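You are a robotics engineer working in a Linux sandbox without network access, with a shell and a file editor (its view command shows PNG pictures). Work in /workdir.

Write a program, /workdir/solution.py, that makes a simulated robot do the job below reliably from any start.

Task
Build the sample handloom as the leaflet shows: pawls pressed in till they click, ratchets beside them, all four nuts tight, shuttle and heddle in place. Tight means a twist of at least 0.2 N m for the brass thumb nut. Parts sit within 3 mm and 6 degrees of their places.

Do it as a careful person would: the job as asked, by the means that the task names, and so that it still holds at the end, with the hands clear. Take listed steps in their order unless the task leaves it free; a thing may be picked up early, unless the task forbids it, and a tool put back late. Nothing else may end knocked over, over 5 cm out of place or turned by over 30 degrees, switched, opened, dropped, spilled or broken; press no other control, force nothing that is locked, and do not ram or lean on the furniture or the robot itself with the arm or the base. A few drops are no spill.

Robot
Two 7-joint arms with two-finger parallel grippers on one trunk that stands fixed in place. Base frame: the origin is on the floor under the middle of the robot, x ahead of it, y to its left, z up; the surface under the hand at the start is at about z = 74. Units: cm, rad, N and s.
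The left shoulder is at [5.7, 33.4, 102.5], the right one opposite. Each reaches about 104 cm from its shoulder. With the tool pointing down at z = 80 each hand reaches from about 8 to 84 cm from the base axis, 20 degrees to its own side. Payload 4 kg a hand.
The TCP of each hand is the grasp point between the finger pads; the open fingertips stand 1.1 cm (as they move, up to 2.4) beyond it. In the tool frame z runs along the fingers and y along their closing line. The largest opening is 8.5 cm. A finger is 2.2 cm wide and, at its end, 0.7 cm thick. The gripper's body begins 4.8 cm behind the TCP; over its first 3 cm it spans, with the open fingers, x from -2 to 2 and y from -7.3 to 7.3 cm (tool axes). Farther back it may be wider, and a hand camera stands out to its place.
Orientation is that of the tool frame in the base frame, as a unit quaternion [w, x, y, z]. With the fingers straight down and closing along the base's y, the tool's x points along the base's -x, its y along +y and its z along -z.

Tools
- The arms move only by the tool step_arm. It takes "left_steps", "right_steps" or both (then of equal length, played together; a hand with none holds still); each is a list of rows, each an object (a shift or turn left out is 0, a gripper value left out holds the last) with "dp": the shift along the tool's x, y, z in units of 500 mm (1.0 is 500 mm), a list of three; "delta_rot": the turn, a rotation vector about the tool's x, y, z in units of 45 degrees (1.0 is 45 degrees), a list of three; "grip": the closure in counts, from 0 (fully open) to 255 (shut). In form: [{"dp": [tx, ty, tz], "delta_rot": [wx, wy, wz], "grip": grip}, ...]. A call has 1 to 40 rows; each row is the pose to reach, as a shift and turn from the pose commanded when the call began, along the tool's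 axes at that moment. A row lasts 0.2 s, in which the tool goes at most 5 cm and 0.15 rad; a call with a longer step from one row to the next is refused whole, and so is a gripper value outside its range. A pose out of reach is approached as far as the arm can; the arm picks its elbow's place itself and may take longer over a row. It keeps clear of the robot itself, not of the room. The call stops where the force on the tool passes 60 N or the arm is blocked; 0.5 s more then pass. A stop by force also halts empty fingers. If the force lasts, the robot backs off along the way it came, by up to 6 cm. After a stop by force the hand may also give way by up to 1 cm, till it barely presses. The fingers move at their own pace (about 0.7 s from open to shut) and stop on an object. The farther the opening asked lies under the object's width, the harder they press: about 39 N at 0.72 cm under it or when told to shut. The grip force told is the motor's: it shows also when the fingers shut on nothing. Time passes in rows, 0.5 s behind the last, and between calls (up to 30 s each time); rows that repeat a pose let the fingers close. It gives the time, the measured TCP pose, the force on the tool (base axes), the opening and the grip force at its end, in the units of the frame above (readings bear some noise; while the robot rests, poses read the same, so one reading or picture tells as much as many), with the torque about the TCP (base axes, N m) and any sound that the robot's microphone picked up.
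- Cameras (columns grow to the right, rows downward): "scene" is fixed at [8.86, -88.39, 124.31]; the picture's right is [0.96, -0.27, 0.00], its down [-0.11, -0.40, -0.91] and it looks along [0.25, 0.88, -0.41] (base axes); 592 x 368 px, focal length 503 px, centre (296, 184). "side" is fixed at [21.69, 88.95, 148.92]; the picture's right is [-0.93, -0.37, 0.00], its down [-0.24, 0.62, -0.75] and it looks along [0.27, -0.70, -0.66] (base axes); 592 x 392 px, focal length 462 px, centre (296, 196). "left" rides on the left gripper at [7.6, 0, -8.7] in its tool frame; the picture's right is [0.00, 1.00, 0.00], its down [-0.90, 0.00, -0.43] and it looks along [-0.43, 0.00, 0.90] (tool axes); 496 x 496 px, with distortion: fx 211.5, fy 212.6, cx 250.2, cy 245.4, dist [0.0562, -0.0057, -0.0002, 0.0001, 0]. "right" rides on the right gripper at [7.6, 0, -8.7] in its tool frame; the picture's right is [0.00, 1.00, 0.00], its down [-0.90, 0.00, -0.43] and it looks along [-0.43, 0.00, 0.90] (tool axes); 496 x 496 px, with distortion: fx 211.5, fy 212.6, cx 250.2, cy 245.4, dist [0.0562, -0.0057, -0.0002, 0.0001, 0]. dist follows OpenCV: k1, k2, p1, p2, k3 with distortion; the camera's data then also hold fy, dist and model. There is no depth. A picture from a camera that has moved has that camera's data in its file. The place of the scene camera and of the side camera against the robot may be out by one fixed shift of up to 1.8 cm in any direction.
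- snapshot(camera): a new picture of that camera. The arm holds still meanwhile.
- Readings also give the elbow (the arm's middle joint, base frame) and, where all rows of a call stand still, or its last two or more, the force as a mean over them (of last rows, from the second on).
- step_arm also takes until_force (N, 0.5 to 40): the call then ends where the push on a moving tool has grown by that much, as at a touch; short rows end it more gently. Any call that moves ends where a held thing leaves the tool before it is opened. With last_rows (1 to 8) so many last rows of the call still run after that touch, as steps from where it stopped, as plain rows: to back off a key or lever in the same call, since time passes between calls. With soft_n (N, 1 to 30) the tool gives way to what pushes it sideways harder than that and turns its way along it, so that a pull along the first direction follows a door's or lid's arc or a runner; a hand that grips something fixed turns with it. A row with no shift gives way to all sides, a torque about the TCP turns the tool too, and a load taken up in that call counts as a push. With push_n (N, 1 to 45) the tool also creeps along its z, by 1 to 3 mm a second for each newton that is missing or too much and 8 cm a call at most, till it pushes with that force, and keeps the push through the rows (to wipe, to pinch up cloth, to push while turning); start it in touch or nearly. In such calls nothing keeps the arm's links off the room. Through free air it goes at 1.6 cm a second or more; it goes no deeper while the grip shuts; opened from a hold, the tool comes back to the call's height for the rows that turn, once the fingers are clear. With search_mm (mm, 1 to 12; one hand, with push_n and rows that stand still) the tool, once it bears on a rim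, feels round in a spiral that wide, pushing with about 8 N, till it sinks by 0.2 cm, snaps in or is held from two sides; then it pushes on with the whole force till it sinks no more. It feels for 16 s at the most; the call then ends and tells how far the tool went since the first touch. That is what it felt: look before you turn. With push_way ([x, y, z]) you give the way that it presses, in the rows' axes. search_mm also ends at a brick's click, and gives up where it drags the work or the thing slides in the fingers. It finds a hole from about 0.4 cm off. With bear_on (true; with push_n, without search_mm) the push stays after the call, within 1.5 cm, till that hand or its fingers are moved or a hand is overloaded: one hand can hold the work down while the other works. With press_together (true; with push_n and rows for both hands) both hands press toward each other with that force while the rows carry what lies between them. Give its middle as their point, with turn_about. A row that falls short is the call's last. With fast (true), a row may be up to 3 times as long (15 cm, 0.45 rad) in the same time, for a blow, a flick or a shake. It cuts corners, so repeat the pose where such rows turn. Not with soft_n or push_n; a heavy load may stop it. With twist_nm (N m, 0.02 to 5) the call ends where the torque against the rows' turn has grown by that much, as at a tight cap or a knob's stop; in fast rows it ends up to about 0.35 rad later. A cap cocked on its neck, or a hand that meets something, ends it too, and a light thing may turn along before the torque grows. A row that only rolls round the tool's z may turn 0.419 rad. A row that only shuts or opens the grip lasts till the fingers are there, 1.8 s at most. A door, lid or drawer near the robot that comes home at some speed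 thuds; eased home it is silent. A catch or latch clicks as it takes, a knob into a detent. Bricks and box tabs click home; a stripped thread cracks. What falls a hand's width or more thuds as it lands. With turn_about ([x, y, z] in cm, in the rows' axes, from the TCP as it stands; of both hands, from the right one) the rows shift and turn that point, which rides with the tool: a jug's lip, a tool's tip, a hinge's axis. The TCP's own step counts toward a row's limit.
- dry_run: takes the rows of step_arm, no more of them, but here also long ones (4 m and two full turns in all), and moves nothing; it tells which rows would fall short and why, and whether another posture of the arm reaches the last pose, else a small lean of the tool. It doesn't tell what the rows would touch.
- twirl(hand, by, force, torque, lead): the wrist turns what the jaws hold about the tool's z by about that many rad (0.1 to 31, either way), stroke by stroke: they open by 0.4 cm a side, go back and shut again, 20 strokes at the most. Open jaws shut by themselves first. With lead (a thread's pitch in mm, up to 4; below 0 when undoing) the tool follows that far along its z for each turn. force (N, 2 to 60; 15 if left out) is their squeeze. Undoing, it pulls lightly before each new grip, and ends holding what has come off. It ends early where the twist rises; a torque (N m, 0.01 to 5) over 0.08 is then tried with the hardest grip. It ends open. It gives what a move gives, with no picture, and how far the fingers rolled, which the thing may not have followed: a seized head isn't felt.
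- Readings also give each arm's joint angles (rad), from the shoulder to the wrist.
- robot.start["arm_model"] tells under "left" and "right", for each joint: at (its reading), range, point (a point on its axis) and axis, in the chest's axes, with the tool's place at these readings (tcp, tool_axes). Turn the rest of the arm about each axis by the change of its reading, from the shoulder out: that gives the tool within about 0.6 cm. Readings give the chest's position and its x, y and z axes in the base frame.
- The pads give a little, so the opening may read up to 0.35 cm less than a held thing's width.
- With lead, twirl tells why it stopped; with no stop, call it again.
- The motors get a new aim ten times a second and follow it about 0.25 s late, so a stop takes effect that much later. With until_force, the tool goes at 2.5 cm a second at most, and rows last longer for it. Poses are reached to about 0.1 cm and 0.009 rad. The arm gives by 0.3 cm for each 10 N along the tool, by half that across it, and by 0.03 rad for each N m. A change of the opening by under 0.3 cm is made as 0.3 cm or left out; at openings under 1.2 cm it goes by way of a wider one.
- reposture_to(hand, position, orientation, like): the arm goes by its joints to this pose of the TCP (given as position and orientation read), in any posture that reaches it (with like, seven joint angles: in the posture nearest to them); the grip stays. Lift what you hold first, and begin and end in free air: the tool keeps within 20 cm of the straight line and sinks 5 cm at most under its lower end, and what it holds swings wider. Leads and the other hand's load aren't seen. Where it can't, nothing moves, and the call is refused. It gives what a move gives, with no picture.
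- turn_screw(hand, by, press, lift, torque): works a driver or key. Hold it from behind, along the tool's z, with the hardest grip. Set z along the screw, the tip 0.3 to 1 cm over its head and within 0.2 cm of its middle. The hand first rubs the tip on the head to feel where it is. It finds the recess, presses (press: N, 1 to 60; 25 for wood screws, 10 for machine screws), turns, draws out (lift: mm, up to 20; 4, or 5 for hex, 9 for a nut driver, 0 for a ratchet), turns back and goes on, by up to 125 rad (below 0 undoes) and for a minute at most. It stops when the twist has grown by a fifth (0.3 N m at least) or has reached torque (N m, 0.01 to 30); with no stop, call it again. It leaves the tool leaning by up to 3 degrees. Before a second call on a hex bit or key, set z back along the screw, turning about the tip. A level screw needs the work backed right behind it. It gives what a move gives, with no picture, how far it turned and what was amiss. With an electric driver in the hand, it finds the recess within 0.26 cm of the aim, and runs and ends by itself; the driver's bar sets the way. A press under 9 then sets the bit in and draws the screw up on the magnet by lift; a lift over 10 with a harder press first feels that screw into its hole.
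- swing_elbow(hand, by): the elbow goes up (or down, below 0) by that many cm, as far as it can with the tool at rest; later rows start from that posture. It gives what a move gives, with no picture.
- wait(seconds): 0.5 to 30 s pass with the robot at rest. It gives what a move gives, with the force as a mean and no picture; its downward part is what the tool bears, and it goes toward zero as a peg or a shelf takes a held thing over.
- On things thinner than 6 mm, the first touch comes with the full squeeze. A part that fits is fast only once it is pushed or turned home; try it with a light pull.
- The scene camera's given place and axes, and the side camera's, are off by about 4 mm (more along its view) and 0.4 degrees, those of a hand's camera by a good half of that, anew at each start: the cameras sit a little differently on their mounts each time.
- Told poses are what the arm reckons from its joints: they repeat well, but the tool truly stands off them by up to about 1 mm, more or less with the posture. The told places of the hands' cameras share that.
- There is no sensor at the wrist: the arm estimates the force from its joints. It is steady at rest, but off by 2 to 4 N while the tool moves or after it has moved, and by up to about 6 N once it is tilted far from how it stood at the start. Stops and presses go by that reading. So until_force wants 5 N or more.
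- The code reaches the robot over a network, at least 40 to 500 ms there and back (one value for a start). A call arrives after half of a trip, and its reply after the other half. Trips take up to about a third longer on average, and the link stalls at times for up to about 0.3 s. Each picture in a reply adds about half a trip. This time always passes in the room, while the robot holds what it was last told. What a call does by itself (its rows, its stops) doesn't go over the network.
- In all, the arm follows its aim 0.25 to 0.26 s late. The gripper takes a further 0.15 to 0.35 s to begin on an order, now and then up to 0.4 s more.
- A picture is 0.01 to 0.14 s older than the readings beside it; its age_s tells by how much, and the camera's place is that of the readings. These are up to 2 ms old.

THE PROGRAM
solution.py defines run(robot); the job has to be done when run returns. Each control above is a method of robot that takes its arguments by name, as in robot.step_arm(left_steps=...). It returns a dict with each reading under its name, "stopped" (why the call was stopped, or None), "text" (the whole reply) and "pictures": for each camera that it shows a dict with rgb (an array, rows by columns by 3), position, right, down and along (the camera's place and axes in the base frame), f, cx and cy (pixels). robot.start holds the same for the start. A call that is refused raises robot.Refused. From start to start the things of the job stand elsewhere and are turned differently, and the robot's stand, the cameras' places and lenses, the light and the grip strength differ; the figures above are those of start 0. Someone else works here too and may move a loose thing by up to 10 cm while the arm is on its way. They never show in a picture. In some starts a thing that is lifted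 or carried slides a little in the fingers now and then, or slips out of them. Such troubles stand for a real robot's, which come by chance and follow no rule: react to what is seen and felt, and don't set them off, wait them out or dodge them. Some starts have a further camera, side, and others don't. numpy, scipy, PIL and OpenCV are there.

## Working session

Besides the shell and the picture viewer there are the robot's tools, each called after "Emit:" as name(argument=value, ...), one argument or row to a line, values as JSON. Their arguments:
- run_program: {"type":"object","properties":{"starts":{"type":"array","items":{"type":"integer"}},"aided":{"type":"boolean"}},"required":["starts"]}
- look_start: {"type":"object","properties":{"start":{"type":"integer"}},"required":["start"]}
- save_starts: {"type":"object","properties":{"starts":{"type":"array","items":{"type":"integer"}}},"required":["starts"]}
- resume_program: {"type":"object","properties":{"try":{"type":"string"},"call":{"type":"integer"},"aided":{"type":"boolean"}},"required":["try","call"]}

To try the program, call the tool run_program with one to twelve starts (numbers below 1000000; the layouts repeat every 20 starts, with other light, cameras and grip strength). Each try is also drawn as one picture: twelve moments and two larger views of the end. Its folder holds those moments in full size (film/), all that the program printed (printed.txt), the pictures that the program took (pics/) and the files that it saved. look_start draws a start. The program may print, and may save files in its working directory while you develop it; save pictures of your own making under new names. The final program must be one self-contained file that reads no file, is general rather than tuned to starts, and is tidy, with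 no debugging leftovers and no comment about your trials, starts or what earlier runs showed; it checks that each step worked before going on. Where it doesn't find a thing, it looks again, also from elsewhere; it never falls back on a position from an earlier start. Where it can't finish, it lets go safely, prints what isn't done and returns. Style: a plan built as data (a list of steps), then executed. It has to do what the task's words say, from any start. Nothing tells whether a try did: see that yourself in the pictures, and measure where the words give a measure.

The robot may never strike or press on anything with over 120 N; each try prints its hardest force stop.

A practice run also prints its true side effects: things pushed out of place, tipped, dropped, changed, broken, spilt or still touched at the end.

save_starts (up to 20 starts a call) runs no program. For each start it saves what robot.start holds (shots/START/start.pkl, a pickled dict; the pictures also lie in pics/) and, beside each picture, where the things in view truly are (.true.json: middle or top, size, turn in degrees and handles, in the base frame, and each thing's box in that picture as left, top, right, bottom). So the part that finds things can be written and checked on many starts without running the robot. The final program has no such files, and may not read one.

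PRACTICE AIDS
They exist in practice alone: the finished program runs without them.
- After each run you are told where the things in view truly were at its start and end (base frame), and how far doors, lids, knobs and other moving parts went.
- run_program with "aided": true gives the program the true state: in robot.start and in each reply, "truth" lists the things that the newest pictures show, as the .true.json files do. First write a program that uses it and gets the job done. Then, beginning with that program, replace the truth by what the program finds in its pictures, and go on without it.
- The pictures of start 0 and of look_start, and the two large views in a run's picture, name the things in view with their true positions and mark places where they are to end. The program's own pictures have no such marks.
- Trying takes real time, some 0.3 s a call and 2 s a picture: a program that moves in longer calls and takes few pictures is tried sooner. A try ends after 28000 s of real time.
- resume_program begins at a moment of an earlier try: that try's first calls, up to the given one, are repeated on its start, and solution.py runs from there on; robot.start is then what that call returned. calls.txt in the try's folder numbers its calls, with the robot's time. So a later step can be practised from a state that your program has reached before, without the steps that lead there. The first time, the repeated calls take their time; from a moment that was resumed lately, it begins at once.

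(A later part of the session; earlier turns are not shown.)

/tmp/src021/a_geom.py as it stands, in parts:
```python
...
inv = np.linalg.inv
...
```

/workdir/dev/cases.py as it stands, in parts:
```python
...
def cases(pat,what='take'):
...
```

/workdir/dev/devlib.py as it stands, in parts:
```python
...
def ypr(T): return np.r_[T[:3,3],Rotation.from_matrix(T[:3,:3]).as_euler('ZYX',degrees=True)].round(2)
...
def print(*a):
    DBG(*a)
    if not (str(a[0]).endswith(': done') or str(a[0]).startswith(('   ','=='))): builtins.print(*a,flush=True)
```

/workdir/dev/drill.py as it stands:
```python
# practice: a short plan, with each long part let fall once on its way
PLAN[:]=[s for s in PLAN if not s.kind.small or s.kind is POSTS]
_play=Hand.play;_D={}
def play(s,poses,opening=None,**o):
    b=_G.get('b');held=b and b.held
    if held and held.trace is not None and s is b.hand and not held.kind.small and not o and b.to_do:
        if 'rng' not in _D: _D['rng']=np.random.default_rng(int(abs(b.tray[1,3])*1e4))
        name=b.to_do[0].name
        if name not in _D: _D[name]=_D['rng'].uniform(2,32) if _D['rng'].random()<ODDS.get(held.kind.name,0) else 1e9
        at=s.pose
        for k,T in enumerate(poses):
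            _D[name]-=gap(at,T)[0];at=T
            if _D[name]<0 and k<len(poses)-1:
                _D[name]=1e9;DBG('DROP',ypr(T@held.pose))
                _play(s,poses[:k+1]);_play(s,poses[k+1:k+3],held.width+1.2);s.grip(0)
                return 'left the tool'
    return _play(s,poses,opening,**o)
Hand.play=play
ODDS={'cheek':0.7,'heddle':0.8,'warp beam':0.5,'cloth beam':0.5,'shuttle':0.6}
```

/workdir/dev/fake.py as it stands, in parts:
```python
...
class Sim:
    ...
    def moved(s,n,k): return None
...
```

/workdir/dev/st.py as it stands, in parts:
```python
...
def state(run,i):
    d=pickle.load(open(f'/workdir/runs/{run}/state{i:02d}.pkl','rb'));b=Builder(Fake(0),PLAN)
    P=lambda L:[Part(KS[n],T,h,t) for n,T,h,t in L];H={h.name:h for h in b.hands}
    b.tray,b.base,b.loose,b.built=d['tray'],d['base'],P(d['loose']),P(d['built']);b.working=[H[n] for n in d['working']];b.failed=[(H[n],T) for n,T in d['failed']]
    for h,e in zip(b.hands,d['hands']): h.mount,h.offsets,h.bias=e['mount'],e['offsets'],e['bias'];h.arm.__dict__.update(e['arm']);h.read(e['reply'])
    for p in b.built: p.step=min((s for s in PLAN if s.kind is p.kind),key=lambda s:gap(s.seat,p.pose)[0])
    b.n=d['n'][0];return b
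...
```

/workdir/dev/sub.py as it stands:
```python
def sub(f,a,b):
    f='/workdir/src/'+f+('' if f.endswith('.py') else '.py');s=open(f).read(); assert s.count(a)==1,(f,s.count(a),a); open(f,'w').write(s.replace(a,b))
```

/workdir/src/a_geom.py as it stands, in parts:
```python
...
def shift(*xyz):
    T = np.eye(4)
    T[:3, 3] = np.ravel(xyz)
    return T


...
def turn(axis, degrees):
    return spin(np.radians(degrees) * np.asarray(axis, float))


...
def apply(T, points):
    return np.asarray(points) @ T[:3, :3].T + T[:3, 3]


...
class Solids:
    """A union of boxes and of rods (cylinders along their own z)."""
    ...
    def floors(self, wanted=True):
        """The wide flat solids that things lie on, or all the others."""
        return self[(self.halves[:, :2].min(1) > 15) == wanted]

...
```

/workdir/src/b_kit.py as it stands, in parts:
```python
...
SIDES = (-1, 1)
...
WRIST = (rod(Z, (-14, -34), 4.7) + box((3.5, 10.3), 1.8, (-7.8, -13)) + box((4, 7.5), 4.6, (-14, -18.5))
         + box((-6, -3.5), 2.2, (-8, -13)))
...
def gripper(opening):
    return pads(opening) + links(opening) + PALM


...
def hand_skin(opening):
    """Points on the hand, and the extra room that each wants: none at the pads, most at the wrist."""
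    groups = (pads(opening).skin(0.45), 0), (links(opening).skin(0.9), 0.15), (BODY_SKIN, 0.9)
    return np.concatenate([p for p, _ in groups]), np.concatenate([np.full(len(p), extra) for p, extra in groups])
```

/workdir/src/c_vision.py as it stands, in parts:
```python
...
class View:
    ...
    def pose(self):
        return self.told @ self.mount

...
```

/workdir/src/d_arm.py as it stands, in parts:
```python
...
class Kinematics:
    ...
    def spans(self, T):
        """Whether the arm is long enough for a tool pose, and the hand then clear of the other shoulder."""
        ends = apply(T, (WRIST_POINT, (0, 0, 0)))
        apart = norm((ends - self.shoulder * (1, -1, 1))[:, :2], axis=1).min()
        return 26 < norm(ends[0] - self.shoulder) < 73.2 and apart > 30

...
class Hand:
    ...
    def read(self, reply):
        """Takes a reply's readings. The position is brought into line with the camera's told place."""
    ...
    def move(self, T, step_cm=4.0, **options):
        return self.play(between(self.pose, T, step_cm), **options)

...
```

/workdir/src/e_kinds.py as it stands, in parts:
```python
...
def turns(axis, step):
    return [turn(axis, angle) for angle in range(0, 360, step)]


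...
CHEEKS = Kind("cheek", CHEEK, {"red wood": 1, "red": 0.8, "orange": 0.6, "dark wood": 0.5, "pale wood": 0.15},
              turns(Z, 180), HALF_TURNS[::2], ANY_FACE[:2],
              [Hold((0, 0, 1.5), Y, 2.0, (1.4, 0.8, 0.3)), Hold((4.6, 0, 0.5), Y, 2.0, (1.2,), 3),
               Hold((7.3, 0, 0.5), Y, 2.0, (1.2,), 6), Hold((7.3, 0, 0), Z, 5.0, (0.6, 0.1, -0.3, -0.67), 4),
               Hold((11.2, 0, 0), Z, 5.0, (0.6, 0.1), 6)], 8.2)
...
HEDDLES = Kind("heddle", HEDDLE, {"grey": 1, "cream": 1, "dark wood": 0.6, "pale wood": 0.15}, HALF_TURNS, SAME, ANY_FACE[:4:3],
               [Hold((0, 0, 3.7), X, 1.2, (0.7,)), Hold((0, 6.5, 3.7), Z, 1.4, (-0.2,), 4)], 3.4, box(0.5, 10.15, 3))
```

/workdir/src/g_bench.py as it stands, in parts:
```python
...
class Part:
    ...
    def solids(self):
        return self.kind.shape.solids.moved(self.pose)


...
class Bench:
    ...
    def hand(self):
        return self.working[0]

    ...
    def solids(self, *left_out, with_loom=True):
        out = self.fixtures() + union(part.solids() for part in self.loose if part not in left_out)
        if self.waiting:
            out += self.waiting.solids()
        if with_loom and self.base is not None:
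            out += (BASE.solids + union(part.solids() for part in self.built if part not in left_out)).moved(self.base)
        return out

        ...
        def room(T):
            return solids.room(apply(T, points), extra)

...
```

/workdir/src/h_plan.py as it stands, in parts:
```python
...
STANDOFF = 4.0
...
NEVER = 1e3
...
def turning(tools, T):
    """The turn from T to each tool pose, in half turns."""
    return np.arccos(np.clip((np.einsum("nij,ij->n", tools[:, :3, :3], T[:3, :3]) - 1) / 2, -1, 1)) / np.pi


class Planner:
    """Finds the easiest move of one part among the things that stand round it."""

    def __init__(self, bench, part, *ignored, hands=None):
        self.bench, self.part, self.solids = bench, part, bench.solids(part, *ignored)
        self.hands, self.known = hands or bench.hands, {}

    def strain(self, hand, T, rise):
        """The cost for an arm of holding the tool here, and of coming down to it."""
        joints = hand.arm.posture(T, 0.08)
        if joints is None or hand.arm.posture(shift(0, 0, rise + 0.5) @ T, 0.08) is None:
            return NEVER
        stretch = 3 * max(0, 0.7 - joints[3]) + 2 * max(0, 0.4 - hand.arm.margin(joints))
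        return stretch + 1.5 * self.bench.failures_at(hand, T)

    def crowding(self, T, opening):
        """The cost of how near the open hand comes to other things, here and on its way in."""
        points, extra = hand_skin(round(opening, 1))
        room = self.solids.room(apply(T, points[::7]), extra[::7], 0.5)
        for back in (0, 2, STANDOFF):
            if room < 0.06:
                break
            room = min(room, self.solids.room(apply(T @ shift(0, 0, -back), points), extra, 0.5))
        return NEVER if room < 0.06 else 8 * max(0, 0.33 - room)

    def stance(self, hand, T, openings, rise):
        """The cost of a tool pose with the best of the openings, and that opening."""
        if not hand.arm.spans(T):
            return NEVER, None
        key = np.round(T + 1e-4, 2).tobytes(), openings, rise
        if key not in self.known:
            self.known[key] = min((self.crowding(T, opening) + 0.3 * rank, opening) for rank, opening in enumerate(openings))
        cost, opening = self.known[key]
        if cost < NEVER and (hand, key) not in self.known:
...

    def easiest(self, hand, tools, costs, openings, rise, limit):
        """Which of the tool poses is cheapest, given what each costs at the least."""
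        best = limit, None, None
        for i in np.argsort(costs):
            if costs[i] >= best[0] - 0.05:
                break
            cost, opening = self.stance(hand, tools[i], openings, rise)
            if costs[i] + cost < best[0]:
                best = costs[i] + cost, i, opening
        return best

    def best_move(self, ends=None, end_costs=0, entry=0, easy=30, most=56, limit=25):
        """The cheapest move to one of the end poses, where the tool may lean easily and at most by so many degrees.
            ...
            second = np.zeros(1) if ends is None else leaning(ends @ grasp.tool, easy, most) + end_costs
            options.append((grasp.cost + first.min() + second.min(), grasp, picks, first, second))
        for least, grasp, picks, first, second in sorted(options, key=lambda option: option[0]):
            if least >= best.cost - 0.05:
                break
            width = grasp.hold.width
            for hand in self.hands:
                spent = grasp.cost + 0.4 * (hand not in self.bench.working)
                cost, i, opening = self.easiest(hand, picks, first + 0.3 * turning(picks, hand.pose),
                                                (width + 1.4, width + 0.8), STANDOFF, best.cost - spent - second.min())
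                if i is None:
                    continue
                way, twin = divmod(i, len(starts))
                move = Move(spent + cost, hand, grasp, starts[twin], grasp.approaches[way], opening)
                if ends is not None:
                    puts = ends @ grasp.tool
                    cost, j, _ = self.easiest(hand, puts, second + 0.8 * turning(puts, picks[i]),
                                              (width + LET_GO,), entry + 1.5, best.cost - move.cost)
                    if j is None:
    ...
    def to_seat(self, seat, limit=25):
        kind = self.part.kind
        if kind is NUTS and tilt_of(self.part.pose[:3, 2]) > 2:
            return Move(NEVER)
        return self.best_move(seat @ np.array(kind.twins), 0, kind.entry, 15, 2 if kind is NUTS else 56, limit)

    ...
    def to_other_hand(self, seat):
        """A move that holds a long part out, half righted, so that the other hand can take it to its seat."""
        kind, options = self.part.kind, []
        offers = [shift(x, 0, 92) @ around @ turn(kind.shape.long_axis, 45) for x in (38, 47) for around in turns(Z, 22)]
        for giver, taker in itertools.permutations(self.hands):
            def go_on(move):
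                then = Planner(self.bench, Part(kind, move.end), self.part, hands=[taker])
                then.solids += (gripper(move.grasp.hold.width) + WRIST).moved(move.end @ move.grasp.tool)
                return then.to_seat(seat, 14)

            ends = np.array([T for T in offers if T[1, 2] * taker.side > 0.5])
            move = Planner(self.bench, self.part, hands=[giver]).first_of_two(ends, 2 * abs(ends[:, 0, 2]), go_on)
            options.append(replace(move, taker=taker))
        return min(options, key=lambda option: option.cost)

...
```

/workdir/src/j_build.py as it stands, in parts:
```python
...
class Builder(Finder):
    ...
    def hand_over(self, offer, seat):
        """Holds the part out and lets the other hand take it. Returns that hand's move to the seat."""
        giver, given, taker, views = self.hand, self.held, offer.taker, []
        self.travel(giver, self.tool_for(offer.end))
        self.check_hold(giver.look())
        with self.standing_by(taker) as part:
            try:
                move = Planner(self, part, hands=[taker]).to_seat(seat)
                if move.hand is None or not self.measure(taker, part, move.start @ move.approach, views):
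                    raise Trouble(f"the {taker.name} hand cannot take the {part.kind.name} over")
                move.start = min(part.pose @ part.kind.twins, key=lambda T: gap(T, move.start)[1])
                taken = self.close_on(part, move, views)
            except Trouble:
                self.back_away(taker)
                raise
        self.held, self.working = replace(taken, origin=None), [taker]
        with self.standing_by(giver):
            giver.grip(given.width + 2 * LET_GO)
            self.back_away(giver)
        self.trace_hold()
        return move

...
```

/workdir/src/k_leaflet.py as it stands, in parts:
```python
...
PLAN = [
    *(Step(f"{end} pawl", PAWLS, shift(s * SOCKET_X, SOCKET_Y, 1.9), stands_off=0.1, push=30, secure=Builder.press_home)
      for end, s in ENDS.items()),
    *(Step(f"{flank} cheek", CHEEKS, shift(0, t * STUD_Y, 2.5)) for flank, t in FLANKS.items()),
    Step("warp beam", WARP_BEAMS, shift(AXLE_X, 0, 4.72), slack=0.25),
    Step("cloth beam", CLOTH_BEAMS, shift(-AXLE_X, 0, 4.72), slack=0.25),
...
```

```bash
cd /workdir; sed -n 260,520p src/j_build.py
```

```text
                down = self.lower(goal, kind.entry - step.stands_off, step.slack, 3 + attempt // 2)
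            if down and step.swivel and self.height_over(goal) > 0.13:
                self.wriggle(step.swivel)
                DBG('  wriggled', (hand.pose @ self.held.pose - goal)[:3, 3])  #dbg
                down = self.height_over(goal) < 0.25
            if down:
                if step.push and not hand.clicked and tilt_of(-hand.pose[:3, 2]) < 5:
                    hand.press(step.push)
                return
            hand.lift(kind.entry + 1.5 - self.height_over(self.base @ seat))
            self.still_held()
        raise Trouble(f"the {step.name} does not go in")

    def stand_over(self, step, height, opening):
        """Takes the handier hand upright over the part just built. Returns the pose with its tips at this height."""
        def tool(y):
            return frame(apply(self.base @ step.seat, (height + finger_tip(opening)) * Z), y, -Z)

        planner, tools = Planner(self, self.built[-1]), np.array([tool(T[:3, 1]) for T in turns(Z, 30)])
        (_, index, _), hand = min(((planner.easiest(hand, tools, turning(tools, hand.pose) + (hand is not self.hand),
                                                    (opening,), STANDOFF, 25), hand) for hand in self.hands),
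                                  key=lambda option: option[0][0])
        if index is None:
            raise Trouble(f"no hand gets at the {step.name} from above")
        self.call_on(hand)
        self.travel(hand, shift(0, 0, STANDOFF) @ tools[index], opening)
        if not self.follow_loom([hand.look()]):
            raise Trouble("the loom is not where it was")
        return tool(hand.pose[:3, 1])

    def press_home(self, step):
        """Presses on a pawl's top with the shut fingers till it clicks, unless it has already."""
        for force in (35, 45):
            if not any(hand.clicked for hand in self.hands):
                tool = self.stand_over(step, 3, 0)
                self.hand.move(shift(0, 0, 1.2) @ tool, 1.5)
                self.hand.move(shift(0, 0, -0.3) @ tool, 0.15, until_force=7)
                self.hand.press(force, 8)
                self.hand.draw_back(STANDOFF)
                self.hand.grip(3)
                DBG('  pressed', force, self.hand.clicked)  #dbg
        return any(hand.clicked for hand in self.hands)

    def tighten(self, step):
        """Runs a nut down its thread till it is tight on its block."""
        opening = NUTS.holds[0].width + 1
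        tool = self.stand_over(step, 0.1, opening)
        hand, rolled = self.hand, 0
        hand.move(shift(0, 0, STANDOFF - 1) @ tool)
        for _ in range(6):
            hand.move(tool, 0.4, until_force=12)
            reply = hand.call("twirl", hand=hand.name, by=25, lead=THREAD_PITCH, torque=NUT_TORQUE)
            rolled += reply.get("fingers rolled", 0)
            DBG('  twirled', (hand.pose - tool)[:3, 3], hand.force, brief(reply))  #dbg
            if hand.opening < opening - 0.5:
                hand.grip(opening)
            tight = "rose to the torque" in reply["text"]
            if tight and rolled > 30:
                break
            tool = frame(tool[:3, 3] * Z + hand.pose[:3, 3] * (1, 1, 0), hand.pose[:3, 1], -Z)
            tool = at_height(tool, BASE_Z + step.seat[2, 3] + finger_tip(opening) + 0.1 - min(rolled, 25) / 90)
        hand.draw_back(STANDOFF)
        return tight and self.lies_in(self.built[-1], step.seat, 0.28)

    # -- the steps

    def choose(self, part, step):
        """The move to the seat, or a first one towards it where that is much the easier. Tells which it is."""
        planner, seat = Planner(self, part), self.base @ step.seat
        if not planner.can_take():
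            return Move(NEVER), False
        if part.kind is not step.kind:
            return planner.out_of_the_way(), False
        direct, detour = planner.to_seat(seat), 12 if part.handled else 2.5
        if direct.hand is None or part.kind.small and direct.cost > detour + 1.5:
            fallen = not part.kind.small and levelled(part.kind, part.pose)[1] + tilt_of(part.pose[:3, 2]) > 30
            aside = planner.to_other_hand(seat) if fallen else planner.to_felt(seat)
            if aside.hand is not None and (direct.hand is None or aside.cost + detour < direct.cost):
                aside.cost += detour
                return aside, False
        return direct, True

    def attempt(self, step, part):
        """Takes one part on by one move. Returns whether it is then in its seat."""
        for hand in self.hands:
            hand.clicked = False
        seat = min(step.seat @ step.kind.twins, key=lambda T: gap(self.base @ T, part.pose)[1])
        if part.kind is step.kind and gap(self.base @ seat, part.pose)[0] < 0.4 and self.confirm(step, part, seat):
            return True
        move, views = self.choose(part, step)[0], None
        hand = move.hand or self.nearest_hand(part.pose[:3, 3])
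        for _ in range(3):
            views = self.examine(hand, part, None if move.hand is None else move.start @ move.approach)
            if views is None:
                return False
            move, direct = self.choose(part, step)
            if move.hand in (hand, None):
                break
            hand = move.hand
        if move.hand is not self.hand:
            raise Trouble(f"no hand can take the {part.kind.name} as it lies")
        DBG('move', step.name, hand.name, direct, move.cost, ypr(move.start @ move.approach), ypr(move.end @ move.grasp.tool), move.grasp.hold.point, move.opening)  #dbg
        self.trying = hand, move.start @ move.approach
        self.take(part, move, views)
        self.trying = hand, move.end @ move.grasp.tool
        if move.taker:
            move, hand = self.hand_over(move, self.base @ step.seat), move.taker
            self.trying = hand, move.end @ move.grasp.tool
        elif not direct:
            self.set_down(move.end)
            return False
        seat = inv(self.base) @ move.end
        hand.clicked = False
        self.put_in(step, seat)
        if not self.confirm(step, self.let_go(), seat):
            raise Trouble(f"the {step.name} is not in its place")
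        return True

    def confirm(self, step, part, seat):
        """Counts a loose part as built if it has clicked into its seat or shows in it."""
        seated = step.push and self.hand.clicked
        seated = seated or self.lies_in(part, shift(0, 0, step.stands_off) @ seat, 0.35 if step.secure else 0.2)
        if seated:
            self.loose.remove(part)
            self.built.append(Part(step.kind, seat, step=step))
        return seated

    def audit(self):
        """Finds the loom afresh, and takes up the step again of each part that has been knocked out of its seat."""
        views = self.find_loom()
        tied = [view.moved(inv(self.base)) for view in views]
        for part in self.built[::-1]:
            over = union(later.solids() for later in self.built[self.built.index(part) + 1:])
            if part.step.secure or over.room(apply(shift(0, 0, 1) @ part.pose, part.kind.shape.skin)) < -0.3:
                continue
            if not (self.shown_in(part, part.pose, 0.3, tied) or self.lies_in(part, part.pose, 0.3)):
                print(f"{part.step.name}: it has come out of its place")
                self.built.remove(part)
                self.loose.append(Part(part.kind, self.base @ part.pose, handled=True))
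                self.to_do.insert(0, part.step)
                self.troubles[part.step] += 2

    def next_part(self, step):
        """The part that lies in the seat's way, else the easiest one for the step or one that hems that in."""
        seat = self.base @ step.seat
        if not any(part.kind is step.kind for part in self.loose):
            self.seek([step.kind], self.nearest_hand(seat[:3, 3]), seat[:3, 3])
        for part in self.loose:
            if part.solids().room(apply(seat, step.kind.shape.skin)) < 0.1:
                return part
        parts = [part for part in self.loose if part.kind is step.kind]
        costs = [self.choose(part, step)[0].cost + 2 * part.troubles - 3 * part.handled for part in parts]
        if min(costs) > 15:
            for part, other in itertools.product(parts, self.loose):
                if (other.kind.small and other.kind is not step.kind and gap(part.pose, other.pose)[0] < 14
                        and not Planner(self, part).can_take() and Planner(self, part, other).can_take()
                        and self.choose(other, step)[0].hand is not None):
                    return other
        return parts[np.argmin(costs)]

    def install(self, step):
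        """Does one step, going on from where things stand after each trouble, unless an earlier one is then undone."""
        placed, part, trouble = False, None, None
        for _ in range(16):
            if self.troubles[step] > 8:
                break
            try:
                if trouble:
                    self.recover(step, part, trouble, afresh=self.troubles[step] in (3, 6) and not placed)
                trouble = self.trying = None
                if not placed and step is not self.to_do[0]:
                    return
                if not placed:
                    part = self.next_part(step)
                    placed = self.attempt(step, part)
                if placed and step.secure and not step.secure(self, step):
                    raise Trouble(f"the {step.name} has not gone home")
                if placed:
                    print(f"{step.name}: done")
                    self.to_do.remove(step)
                    return
            except Trouble as error:
                print(f"{step.name}: {error}")
                trouble = error
                self.troubles[step] += 3 if isinstance(error, Lost) else 1
        raise Unfinished(f"the {step.name} could not be put in")

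    def recover(self, step, part, trouble, afresh):
        """Empties the hand, takes it clear and looks at what may have changed."""
        hand = self.hand
        if self.trying and not isinstance(trouble, Slipped):
            self.failed.append(self.trying)
        self.trying = None
        if part in self.loose:
            part.troubles += 1
        if isinstance(trouble, Slipped):
            lost, self.held = self.held, None
            hand.move(shift(0, 0, 3) @ hand.pose, opening=5)
            self.seek([lost.kind], hand, apply(hand.pose, lost.pose[:3, 3]), lost.origin)
        elif self.held:
            self.put_aside(self.base @ step.seat)
        else:
            hand.draw_back(2)
        self.audit()
        if afresh:
            self.survey_again()

    def draw_base_near(self):
        """Slides the base a little where a stud is out of an upright hand's easy reach."""
        studs = apply(self.base, [(s * STUD_X, t * STUD_Y, 0) for s in SIDES for t in SIDES])
        part, things = Part(BASES, self.base), self.solids(with_loom=False).floors(False)

        def cost(step):
            reach = max(min(norm((stud + step - hand.arm.shoulder)[:2]) for hand in self.hands) for stud in studs)
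            blocked = things.room(apply(shift(step) @ self.base, BASE.skin)) < 0.45
            return max(reach, 69) + 0.15 * norm(step) + NEVER * blocked

        steps = [np.array((x, y, 0)) for x in np.arange(-3.3, 0.1, 0.3) for y in np.arange(-3, 3.1, 0.5) if np.hypot(x, y) < 4]
        step = min(steps, key=cost)
        if cost(np.zeros(3)) < 70.3 or cost(step) > cost(np.zeros(3)):
            return
        base, self.base = self.base, None
        move = Planner(self, part).best_move(np.array([shift(step) @ base]), most=40)
        self.base = base
        DBG('shift base', step, cost(step), move.cost)  #dbg
        if move.hand is None:
            raise Unfinished("the base is too far off")
        hand, tool = move.hand, move.start @ move.approach
        self.call_on(hand)
        self.travel(hand, tool @ shift(0, 0, -STANDOFF), move.opening)
        if self.follow_loom([hand.look()]):
            hand.move(self.base @ move.grasp.tool, 0.6, until_force=9)
            hand.grip(0)
            if abs(hand.opening - move.grasp.hold.width) < 0.35:
                before = hand.pose
                hand.move(shift(step) @ hand.pose, 0.4, until_force=20)
                self.base = shift((hand.pose - before)[:3, 3] * (1, 1, 0)) @ self.base
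            hand.grip(move.grasp.hold.width + LET_GO)
            hand.draw_back(STANDOFF)
        self.find_loom()

    def stand_clear(self):
        """Lets go of what is held, as low as it can, and takes both hands away."""
        if self.held:
            self.hand.move(at_height(self.hand.pose, TABLE_Z + 2), 0.3, until_force=7)
            self.let_go()
        for hand in self.working:
            self.rest(hand)
```

```bash
cd /workdir; cat dev/cases.py dev/st.py dev/t_sim.py dev/mk.sh dev/final.sh dev/sub.py dev/show.sh; cat dev/devlib.py
```

```text
exec(open('/workdir/dev/st.py').read())
import re
def pose_of(a): 
    T=shift(a[:3]);T[:3,:3]=Rotation.from_euler('ZYX',a[3:6],degrees=True).as_matrix();return T
def cases(pat,what='take'):
    "yields run, state no, kind, view numbers (since the move before), pose"
    for d in sorted(_g.glob('/workdir/runs/'+pat)):
        f=d+'/log.txt' if os.path.exists(d+'/log.txt') else d+'/printed.txt';R=d.split('/')[-1];i=None;vs=[]
        for l in open(f):
            if l.startswith('== state'): i=int(l[8:10]);vs=[]
            elif l.startswith('    [v'): vs.append(int(l[6:9]))
            elif l.startswith('examined'): kind=KS[l[9:l.index('[')-1]]
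            elif l.startswith('  '+what) and i is not None:
                yield R,i,kind,list(vs),pose_of(np.array(l[l.index('[')+1:l.index(']')].split(),float))
exec(open('/workdir/dev/dbg.py').read())
KS={k.name:k for k in (BASES,PAWLS,CHEEKS,CLOTH_BEAMS,WARP_BEAMS,BEARINGS,NUTS,POSTS,SHUTTLES,HEDDLES)}
def state(run,i):
    d=pickle.load(open(f'/workdir/runs/{run}/state{i:02d}.pkl','rb'));b=Builder(Fake(0),PLAN)
    P=lambda L:[Part(KS[n],T,h,t) for n,T,h,t in L];H={h.name:h for h in b.hands}
    b.tray,b.base,b.loose,b.built=d['tray'],d['base'],P(d['loose']),P(d['built']);b.working=[H[n] for n in d['working']];b.failed=[(H[n],T) for n,T in d['failed']]
    for h,e in zip(b.hands,d['hands']): h.mount,h.offsets,h.bias=e['mount'],e['offsets'],e['bias'];h.arm.__dict__.update(e['arm']);h.read(e['reply'])
    for p in b.built: p.step=min((s for s in PLAN if s.kind is p.kind),key=lambda s:gap(s.seat,p.pose)[0])
    b.n=d['n'][0];return b
def V(run,n): return load(f'/workdir/runs/{run}/v{n:03d}')
exec(open('/workdir/dev/dbg.py').read());exec(open('/workdir/dev/gt.py').read());exec(open('/workdir/dev/fake.py').read())
def brief(r): return ''
KN={'bearing':BEARINGS,'post':POSTS,'cheek':CHEEKS,'nut':NUTS,'pawl':PAWLS,'heddle':HEDDLES,'shuttle':SHUTTLES,'cloth':CLOTH_BEAMS,'warp':WARP_BEAMS,'green':CLOTH_BEAMS,'cream':WARP_BEAMS}
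def fit_pose(views,shape,guess,*a,**k): return Fit(guess,0.8,100)
def rate_pose(views,shape,T,*a): return Fit(T,0.8,100)
def settle(kind,views,g,*a): return Fit(g[0],0.8,100)
def fit_mount(v,s,T,*a): return T
def traced(v,s,*a): return s
def believable(*a): return True
def clearest(v,*a): return v
class S2(Sim):
    def gripped(s,n,w):
        s.h[n]['w']=w if w>0 or not s.want else s.want
    want=0
    def step_arm(s,**k):
        r=Sim.step_arm(s,**k)
        if 'push_n' in k: r['text']='heard: snap'
        return r
    def twirl(s,hand,**k):
        s.t+=160;r=s.reply();r['text']='rose to the torque';r['fingers rolled']=38;return r
def _lower(s,goal,*a): s.hand.move(s.tool_for(goal),0.3);return True
Builder.lower=_lower
_mv=Hand.move
def mv(s,T,step_cm=4.0,**o): return _mv(s,shift(0,0,1)@T if o.get('until_force')==7 and step_cm==0.15 else T,step_cm,**o)
Hand.move=mv
FLAT='-flat' in sys.argv;sys.argv=[a for a in sys.argv if a!='-flat']
if FLAT: PLAN[:]=[s for s in PLAN if not s.kind.small or s.kind is POSTS]
_inst=Builder.install
def inst(s,step):
    if FLAT and step.kind in (CHEEKS,HEDDLES):
        p=min((p for p in s.loose if p.kind is step.kind),key=lambda p:p.pose[1,3]);sol=s.solids(p).floors(False)
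        for _ in range(3000):
            T=shift(p.pose[0,3]+rng.normal(0,3),p.pose[1,3]+rng.normal(0,5),74.8+(1 if p.kind is CHEEKS else 0.6))@turn(Z,rng.normal(0,15)+90*(p.kind is HEDDLES)+180*rng.integers(2))@p.kind.rests[1]
            if sol.room(apply(T,p.kind.shape.skin))>0.05: p.pose=T;p.handled=True;log.append('<flat %s>'%ypr(T)[[0,1,3]].round());break
    return _inst(s,step)
Builder.install=inst
V='-v' in sys.argv
for k in [int(a) for a in sys.argv[1:] if a!='-v'] or range(20):
    t0=time.process_time();R=S2(k);G=gt(k)
    C=np.mean([T[:3,3] for n,_,T,_ in G if n=='pawl'],0)+(17,9.8,0);B=shift(C[0],C[1],BASE_Z)
    P=[]
    for n,sh,T,tl in G:
        if any(m==n and norm(T[:3,3]-U[:3,3])<0.5 for m,U in P): continue
        if n=='post' and tl>60: T=T@turn(X,90)
        P.append((n,T))
    nuts=[T for n,T in P if n=='nut'];rng=np.random.default_rng(k)
    while sum(n=='nut' for n,_ in P)<4:
        T=shift(C[0]+rng.uniform(-18,10),C[1]+rng.uniform(-43,-38),75.6)
        if all(norm(T[:3,3]-U[:3,3])>3.5 for n,U in P): P.append(('nut',T))
    def hunt(wanted,views,region,solids):
        if wanted[0] is BASES: return [(BASES,Fit(B,0.8,100))]
        return [(KN[n],Fit(T,0.8,100)) for n,T in P if KN[n] in wanted][:len(wanted)]
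    log=[]
    def DBG(*a):
        if a[0]=='move':
            log.append('%s:%s%s%.1f'%(''.join(w[0] for w in a[1].split()),a[2][0].upper(),'' if a[3] else '*',a[4]))
            if V: print(a)
        if a[0]=='shift base': log.append('shift%s %.1f'%(a[1][:2].round(1),a[2]));R.want=5.5
    _take=Builder.__dict__.get('_take',Builder.close_on);Builder._take=_take
    def take(s,part,move,views): R.want=move.grasp.hold.width;return _take(s,part,move,views)
    Builder.close_on=take
    import io,contextlib;o=io.StringIO()
    with contextlib.redirect_stdout(sys.stdout if V else o): run(R)
    print(k,C[:2].round(1),'t%.0f cpu%.0f'%(R.t,time.process_time()-t0),R.n,' '.join(log),[l for l in o.getvalue().split('\n') if l and not l.endswith('done')][:4],flush=True)
#!/bin/bash
# mk.sh experiment.py : library + dev helpers + experiment -> solution.py
cd /workdir; cat src/[a-y]_*.py dev/devlib.py "$@" > solution.py; python3 -m py_compile solution.py
#!/bin/bash
cd /workdir; cat src/[a-y]_*.py | grep -v '#dbg$' > solution.py; python3 -m py_compile solution.py
def sub(f,a,b):
    f='/workdir/src/'+f+('' if f.endswith('.py') else '.py');s=open(f).read(); assert s.count(a)==1,(f,s.count(a),a); open(f,'w').write(s.replace(a,b))
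show () 
{ 
    awk "/== state$2/,/== state$3/" runs/*$1/log.txt | sed 's/^    \[\(v[0-9]*\) c[0-9]*\]/\1/' | grep -v '^  ref\|^  bottom\|^time' | cut -c1-${4:-170} | awk '/^v[0-9]+$/{if(!p)printf "%s-",$0; p=$0; next} {if(p)printf "%s ",p; p=""; print}'
}


import pickle, time, resource
np.set_printoptions(precision=2,suppress=True,linewidth=170)
def ypr(T): return np.r_[T[:3,3],Rotation.from_matrix(T[:3,:3]).as_euler('ZYX',degrees=True)].round(2)
def brief(rep):
    skip=('left_','right_','chest','left joints','right joints')
    return ' | '.join(l for l in rep['text'].split('\n') if not l.startswith(skip))
def keep(view,name,**kw):
    pickle.dump(dict(rgb=cv2.imencode('.png',view.rgb)[1],told=view.told,mount=view.mount.copy(),blockers=(view.blockers.poses,view.blockers.halves,view.blockers.is_rod),**kw),open(name+'.pkl','wb'))
def down(x,y,z,yaw=0): return shift(x,y,z)@turn(Z,yaw)@DOWN
def fmt(a):
    if isinstance(a,(float,np.floating)): return '%.2f'%a
    if isinstance(a,np.ndarray): return '['+' '.join(('%.2f'%x).rstrip('0').rstrip('.') for x in np.ravel(a)+0.0)+']'
    if isinstance(a,tuple): return '('+' '.join(fmt(x) for x in a)+')'
    return str(a)
import builtins
def DBG(*a): builtins.print(*[fmt(x) for x in a],file=open('log.txt','a'))
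def print(*a):
    DBG(*a)
    if not (str(a[0]).endswith(': done') or str(a[0]).startswith(('   ','=='))): builtins.print(*a,flush=True)
```

```bash
cd /workdir; cat > /tmp/b.py <<'E'
import warnings;warnings.simplefilter('ignore')
exec(open('/workdir/dev/cases.py').read())
rng=np.random.default_rng(0)
for R in ('021_start69','021_start64','021_start75'):
  for i,K in ((17,HEDDLES),(2,CHEEKS),(3,CHEEKS)):
    b=state(R,i);seat=b.base@PLAN[i].seat;p=min((p for p in b.loose if p.kind is K),key=lambda p:p.pose[1,3])
    print(R,K.name,'seat',seat[:3,3])
    for giver,taker in itertools.permutations(b.hands):
      for x in (38,47):
        o=[]
        for a in range(0,360,22):
            T=shift(x,0,92)@turn(Z,a)@turn(K.shape.long_axis,45)
            if T[1,2]*taker.side<=0.5: continue
            m=Planner(b,Part(K,T),p,hands=[taker]).to_seat(seat,25)
            o.append('%d:%.1f'%(a,m.cost))
        print('  taker',taker.name,x,' '.join(o),flush=True)
E
OMP_NUM_THREADS=1 python3 /tmp/b.py
```

```text
021_start69 heddle seat [49.351  7.139 86.6  ]
  taker right 38 242:2.8 264:2.5 286:2.4 308:2.3
  taker right 47 242:2.4 264:2.5 286:2.5 308:2.4
  taker left 38 66:2.7 88:2.8 110:3.2 132:3.9
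  taker left 47 66:2.7 88:2.8 110:2.8 132:2.9
021_start69 cheek seat [49.712 18.702 78.9  ]
  taker right 38 0:2.6 22:2.6 44:2.6 330:3.2 352:2.8
  taker right 47 0:2.6 22:2.6 44:2.6 330:2.7 352:2.6
  taker left 38 154:2.2 176:2.2 198:2.6 220:2.8
  taker left 47 154:2.2 176:2.2 198:2.2 220:2.5
021_start69 cheek seat [49.524 -4.304 78.9  ]
  taker right 38 0:2.6 22:2.6 44:2.6 330:3.2 352:2.8
  taker right 47 0:2.6 22:2.6 44:2.6 330:2.7 352:2.6
  taker left 38 154:2.2 176:2.2 198:2.6 220:2.9
  taker left 47 154:2.2 176:2.2 198:2.3 220:2.5
021_start64 heddle seat [44.593 -2.502 86.6  ]
  taker right 38 242:2.8 264:2.5 286:2.4 308:2.3
  taker right 47 242:2.4 264:2.5 286:2.5 308:2.4
  taker left 38 66:2.7 88:2.8 110:3.2 132:3.9
  taker left 47 66:2.7 88:2.8 110:2.8 132:2.9
021_start64 cheek seat [44.466  8.985 78.9  ]
  taker right 38 0:2.2 22:2.2 44:2.2 330:2.8 352:2.4
  taker right 47 0:2.2 22:2.2 44:2.2 330:2.3 352:2.2
  taker left 38 154:2.6 176:2.6 198:3.0 220:3.2
  taker left 47 154:2.6 176:2.6 198:2.6 220:2.9
021_start64 cheek seat [ 44.565 -13.996  78.9  ]
  taker right 38 0:2.2 22:2.3 44:2.2 330:2.8 352:2.4
  taker right 47 0:2.2 22:2.2 44:2.3 330:2.3 352:2.2
  taker left 38 154:2.6 176:2.6 198:3.0 220:3.2
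  taker left 47 154:2.6 176:2.6 198:2.6 220:2.9
021_start75 heddle seat [61.175 14.838 86.6  ]
  taker right 38 242:4.1 264:4.1 286:3.9 308:3.8
  taker right 47 242:3.9 264:4.0 286:3.8 308:3.8
  taker left 38 66:2.7 88:2.8 110:3.2 132:3.9
  taker left 47 66:2.7 88:2.8 110:2.8 132:2.9
021_start75 cheek seat [61.872 26.297 78.9  ]
  taker right 38 0:9.5 22:9.4 44:9.2 330:9.5 352:9.5
  taker right 47 0:9.5 22:9.3 44:9.0 330:9.4 352:9.5
  taker left 38 154:2.2 176:2.2 198:2.6 220:2.8
  taker left 47 154:2.2 176:2.2 198:2.2 220:2.5
021_start75 cheek seat [61.196  3.13  78.9  ]
  taker right 38 0:2.6 22:2.6 44:2.6 330:3.2 352:2.8
  taker right 47 0:2.6 22:2.6 44:2.6 330:2.7 352:2.6
  taker left 38 154:2.3 176:2.2 198:2.6 220:3.0
  taker left 47 154:2.3 176:2.2 198:2.2 220:2.5
```

```bash
cd /workdir; cat > /tmp/c.py <<'E'
import warnings;warnings.simplefilter('ignore')
exec(open('/workdir/dev/cases.py').read())
rng=np.random.default_rng(0)
for R in ('021_start64','021_start67','021_start69','021_start75'):
  for i,K in ((2,CHEEKS),(3,CHEEKS),(17,HEDDLES)):
    for rep in range(5):
        b=state(R,i)
        p=min((p for p in b.loose if p.kind is K),key=lambda p:p.pose[1,3]);sol=b.solids(p).floors(False)
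        for _ in range(3000):
            T=shift(p.pose[0,3]+rng.normal(0,2),p.pose[1,3]+rng.normal(0,5),74.8+(1 if p.kind is CHEEKS else 0.6))@turn(Z,rng.normal(0,10)+90*(p.kind is HEDDLES)+180*rng.integers(2))@p.kind.rests[1]
            if sol.room(apply(T,p.kind.shape.skin))>0.05: p.pose=T;break
        else: continue
        pl=Planner(b,p);c=pl.best_move();seat=b.base@PLAN[i].seat
        if not c.hand: print(R,K.name,'no take',ypr(inv(b.tray)@T)[[0,1,3]].round(1));continue
        m=pl.to_other_hand(seat)
        if m.hand: continue
        print(R,K.name,ypr(inv(b.tray)@T)[[0,1,3]].round(1),'take %.1f'%c.cost,c.hand.name,c.grasp.hold.point,ypr(c.start@c.approach))
        offers=[shift(x,0,92)@around@turn(K.shape.long_axis,45) for x in (38,47) for around in turns(Z,22)]
        for giver,taker in itertools.permutations(b.hands):
            ends=np.array([T for T in offers if T[1,2]*taker.side>0.5])
            P=Planner(b,p,hands=[giver]);mv=P.best_move(ends,2*abs(ends[:,0,2]),1)
            print('   ',giver.name,'take %.1f'%P.best_move().cost,'offer %.1f'%mv.cost,end=' ')
            if mv.hand:
                then=Planner(b,Part(K,mv.end),p,hands=[taker]);then.solids+=(gripper(mv.grasp.hold.width)+WRIST).moved(mv.end@mv.grasp.tool)
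                print(mv.grasp.hold.point,ypr(mv.grasp.tool),'onward %.1f'%then.to_seat(seat,40).cost,end='')
            print()
E
OMP_NUM_THREADS=1 python3 /tmp/c.py
```

```text
021_start64 cheek no take [-0.7 17.7  7.6]
021_start64 cheek [ -1.6  22.2 176.9] take 6.5 right (7.3, 0, 0) [  50.18   19.11   77.79   -2.98    0.   -170.  ]
    left take 6.9 offer 25.0 
    right take 6.5 offer 25.0 
021_start64 cheek no take [-1.6 23.6  2.1]
021_start64 heddle no take [ 0.8 22.  91.7]
021_start67 cheek [ 0.2 17.5  3.3] take 7.5 right (7.3, 0, 0) [ 38.18  19.34  78.49   3.57  15.   180.  ]
    left take 7.9 offer 25.0 
    right take 7.5 offer 25.0 
021_start67 cheek no take [ 1.1 22.4  0.1]
021_start67 heddle [-0.8 21.3 83.2] take 4.5 left (0, 6.5, 3.7) [ 50.55  26.47  78.05  -6.47  -0.   180.  ]
    left take 4.5 offer 25.0 
    right take 25.0 offer 25.0 
021_start69 cheek [ 1.3 17.4 -4.6] take 9.7 left (7.3, 0, 0) [ 44.98  24.83  78.19 175.35 -30.   170.  ]
    left take 9.7 offer 25.0 
    right take 25.0 offer 25.0 
021_start69 cheek no take [   0.9   19.2 -179.9]
021_start69 cheek no take [ 0.6 16.6 -1.3]
021_start69 cheek [-1.1 18.1  3.2] take 9.1 left (11.2, 0, 0) [  37.33   24.42   77.79 -176.91   -0.    170.  ]
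    left take 9.1 offer 25.0 
    right take 9.4 offer 25.0 
021_start69 heddle [ 2.  19.5 89.7] take 4.5 left (0, 6.5, 3.7) [ 45.16  30.4   78.05  -0.39   0.   180.  ]
    left take 4.5 offer 7.3 (0, 6.5, 3.7) [-2.65  6.5   3.7  90.    0.   90.  ] onward 40.0
    right take 25.0 offer 25.0 
021_start69 heddle [ 0.3 21.  86.4] take 4.7 left (0, 6.5, 3.7) [ 56.65  31.48  78.05  -3.63  -0.   180.  ]
    left take 4.7 offer 25.0 
    right take 25.0 offer 25.0 
021_start69 heddle [  3.2  18.1 -90.3] take 4.5 left (0, 6.5, 3.7) [ 46.37  28.97  78.05  -0.41   0.   180.  ]
    left take 4.5 offer 7.3 (0, 6.5, 3.7) [-2.65  6.5   3.7  90.    0.   90.  ] onward 40.0
    right take 25.0 offer 25.0 
021_start69 heddle no take [ 1.6 21.3 90. ]
021_start69 heddle [  2.1  18.6 -93.5] take 4.5 left (0, 6.5, 3.7) [ 45.49  29.84  78.05  -3.54   0.   180.  ]
    left take 4.5 offer 7.3 (0, 6.5, 3.7) [-2.65  6.5   3.7  90.    0.   90.  ] onward 40.0
    right take 25.0 offer 25.0 
021_start75 cheek no take [   1.3   18.8 -178.2]
021_start75 cheek no take [  -0.2   18.7 -179.8]
021_start75 cheek no take [ -1.   18.8 178.4]
021_start75 cheek no take [  0.9  18.7 178.3]
021_start75 cheek no take [ 1.5 18.8  0.5]
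021_start75 heddle no take [ -0.7  21.8 -88. ]
021_start75 heddle [  2.   21.6 -95.2] take 4.5 left (0, 6.5, 3.7) [ 73.29  36.93  78.05  -5.29  -0.   180.  ]
    left take 4.5 offer 25.0 
    right take 25.0 offer 25.0 
```

```bash
cd /workdir; cat > /tmp/e.py <<'E'
exec(open('/workdir/dev/sub.py').read())
sub('g_bench',"        if self.waiting:\n","        if self.waiting and self.waiting not in left_out:\n")
sub('h_plan','''    """Finds the easiest move of one part among the things that stand round it."""

    def __init__(self, bench, part, *ignored, hands=None):
        self.bench, self.part, self.solids = bench, part, bench.solids(part, *ignored)
        self.hands, self.known = hands or bench.hands, {}
''','''    """Finds the easiest move of one part among the things that stand round it, and past a hand that holds it out."""

    def __init__(self, bench, part, *ignored, hands=None, holder=Solids()):
        self.bench, self.part, self.solids = bench, part, bench.solids(part, *ignored)
        self.hands, self.holder, self.known = hands or bench.hands, holder, {}
''')
sub('h_plan','''    def crowding(self, T, opening):
        """The cost of how near the open hand comes to other things, here and on its way in."""
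        points, extra = hand_skin(round(opening, 1))
        room = self.solids.room(apply(T, points[::7]), extra[::7], 0.5)
        for back in (0, 2, STANDOFF):
            if room < 0.06:
                break
            room = min(room, self.solids.room(apply(T @ shift(0, 0, -back), points), extra, 0.5))
        return NEVER if room < 0.06 else 8 * max(0, 0.33 - room)

    def stance(self, hand, T, openings, rise):
        """The cost of a tool pose with the best of the openings, and that opening."""
        if not hand.arm.spans(T):
            return NEVER, None
        key = np.round(T + 1e-4, 2).tobytes(), openings, rise
        if key not in self.known:
            self.known[key] = min((self.crowding(T, opening) + 0.3 * rank, opening) for rank, opening in enumerate(openings))
''','''    def stance(self, hand, T, openings, rise, solids):
        """The cost of a tool pose with the best of the openings, and that opening."""
        if not hand.arm.spans(T):
            return NEVER, None
        key = np.round(T + 1e-4, 2).tobytes(), openings, rise
        if key not in self.known:
            self.known[key] = min((crowding(solids, T, opening) + 0.3 * rank, opening) for rank, opening in enumerate(openings))
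''')
sub('h_plan','''class Planner:
''','''def crowding(solids, T, opening):
    """The cost of how near the open hand comes to other things, here and on its way in."""
    points, extra = hand_skin(round(opening, 1))
    room = solids.room(apply(T, points[::7]), extra[::7], 0.5)
    for back in (0, 2, STANDOFF):
        if room < 0.06:
            break
        room = min(room, solids.room(apply(T @ shift(0, 0, -back), points), extra, 0.5))
    return NEVER if room < 0.06 else 8 * max(0, 0.33 - room)


class Planner:
''')
sub('h_plan','''    def easiest(self, hand, tools, costs, openings, rise, limit):
        """Which of the tool poses is cheapest, given what each costs at the least."""
        best = limit, None, None
''','''    def easiest(self, hand, tools, costs, openings, rise, limit, beside=Solids()):
        """Which of the tool poses is cheapest, given what each costs at the least."""
        best, solids = (limit, None, None), self.solids + beside
''')
sub('h_plan',"self.stance(hand, tools[i], openings, rise)","self.stance(hand, tools[i], openings, rise, solids)")
sub('h_plan','''                cost, i, opening = self.easiest(hand, picks, first + 0.3 * turning(picks, hand.pose),
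                                                (width + 1.4, width + 0.8), STANDOFF, best.cost - spent - second.min())
''','''                cost, i, opening = self.easiest(hand, picks, first + 0.3 * turning(picks, hand.pose), (width + 1.4, width + 0.8),
                                                STANDOFF, best.cost - spent - second.min(), self.holder)
''')
sub('h_plan','''        offers = [shift(x, 0, 92) @ around @ turn(kind.shape.long_axis, 45) for x in (38, 47) for around in turns(Z, 22)]
''','''        offers = [shift(x, 0, 92) @ around @ turn(kind.shape.long_axis, 45 * s)
                  for x in (38, 47) for around in turns(Z, 22) for s in SIDES]
''')
sub('h_plan','''                then = Planner(self.bench, Part(kind, move.end), self.part, hands=[taker])
                then.solids += (gripper(move.grasp.hold.width) + WRIST).moved(move.end @ move.grasp.tool)
                return then.to_seat(seat, 14)
''','''                holder = (gripper(move.grasp.hold.width) + WRIST).moved(move.end @ move.grasp.tool)
                return Planner(self.bench, Part(kind, move.end), self.part, hands=[taker], holder=holder).to_seat(seat, 14)
''')
sub('h_plan','2 * abs(ends[:, 0, 2])','2 * abs(ends[:, 0, 2])')
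sub('j_build',"Planner(self, part, hands=[taker]).to_seat(seat)","Planner(self, part, giver, hands=[taker], holder=giver.solids()).to_seat(seat)")
E
python3 /tmp/e.py; grep -n "crowding" src/*.py; OMP_NUM_THREADS=1 python3 /tmp/c.py
```

```text
src/h_plan.py:60:def crowding(solids, T, opening):
src/h_plan.py:92:            self.known[key] = min((crowding(solids, T, opening) + 0.3 * rank, opening) for rank, opening in enumerate(openings))
021_start64 cheek no take [-0.7 17.7  7.6]
021_start64 cheek no take [-1.6 23.6  2.1]
021_start64 heddle no take [ 0.8 22.  91.7]
021_start67 cheek no take [ 1.1 22.4  0.1]
021_start69 cheek no take [   0.9   19.2 -179.9]
021_start69 cheek no take [ 0.6 16.6 -1.3]
021_start69 heddle no take [ 1.6 21.3 90. ]
021_start75 cheek no take [   1.3   18.8 -178.2]
021_start75 cheek no take [  -0.2   18.7 -179.8]
021_start75 cheek no take [ -1.   18.8 178.4]
021_start75 cheek no take [  0.9  18.7 178.3]
021_start75 cheek no take [ 1.5 18.8  0.5]
021_start75 heddle no take [ -0.7  21.8 -88. ]
```

```bash
cd /workdir; export OMP_NUM_THREADS=1; python3 dev/t_sim.py 0 5; python3 dev/t_sim.py -flat 1 2 3; dev/mk.sh dev/log.py dev/drill.py
```

```text
0 [44.5  7.3] t1565 cpu31 {'rep': 0, 'pic': 174, 'short': 0} bp:R0.1 fp:R0.1 lc:R0.4 rc:L1.9 wb:L0.6 cb:L0.6 blbb:L2.0 flbb:L2.7 brbb:L3.1 frbb:L8.0 bln:R0.4 fln:R0.1 brn:R0.6 frn:R2.8 lhb:L2.2 rhb:L*16.9 rhb:R8.7 s:R0.6 h:L0.6 []
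5 [64.5  2.3] t1689 cpu28 {'rep': 0, 'pic': 184, 'short': 0} bp:R0.2 fp:R0.1 lc:L0.1 rc:L3.6 wb:L2.3 cb:R0.6 blbb:L0.5 flbb:L0.5 brbb:L3.4 frbb:L3.1 bln:R*3.2 bln:L0.3 fln:R0.6 brn:R0.8 frn:R0.4 lhb:L1.7 rhb:L*21.6 rhb:L*17.4 rhb:R0.1 s:R0.6 h:L0.6 []
1 [44.5 -2.7] t537 cpu15 {'rep': 1, 'pic': 99, 'short': 0} <flat [41. 15.  0.]> lc:L1.9 <flat [39. 14.  1.]> rc:L*23.4 wb:R0.6 cb:R0.6 lhb:L0.5 rhb:L0.3 s:R0.6 <flat [47. 17. 94.]> h:R*21.1 []
2 [64.5  7.3] t585 cpu10 {'rep': 0, 'pic': 102, 'short': 1} shift[-2.7 -1.5] 69.5 <flat [ 65.  24. 168.]> lc:L1.9 <flat [67. 23. -3.]> rc:L*23.6 wb:R1.8 cb:R0.6 lhb:L0.9 rhb:L3.3 s:R0.6 <flat [62. 28. 86.]> h:L*22.4 []
3 [49.5  2.3] t535 cpu10 {'rep': 0, 'pic': 99, 'short': 0} <flat [52. 19.  0.]> lc:L1.9 <flat [ 44.  24. -14.]> rc:L*20.8 wb:R0.6 cb:R0.6 lhb:L0.5 rhb:L0.2 s:R0.6 <flat [ 50.  23. -98.]> h:L*21.7 []
/workdir/src/k_leaflet.py:34: UserWarning: Gimbal lock detected. Setting third angle to zero since it is not possible to uniquely determine all angles.
  builder.install(builder.to_do[0])
/workdir/src/i_look.py:137: UserWarning: Gimbal lock detected. Setting third angle to zero since it is not possible to uniquely determine all angles.
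  if self.measure(hand, part, near, views):
/workdir/dev/t_sim.py:60: UserWarning: Gimbal lock detected. Setting third angle to zero since it is not possible to uniquely determine all angles.
  def take(s,part,move,views): R.want=move.grasp.hold.width;return _take(s,part,move,views)
```

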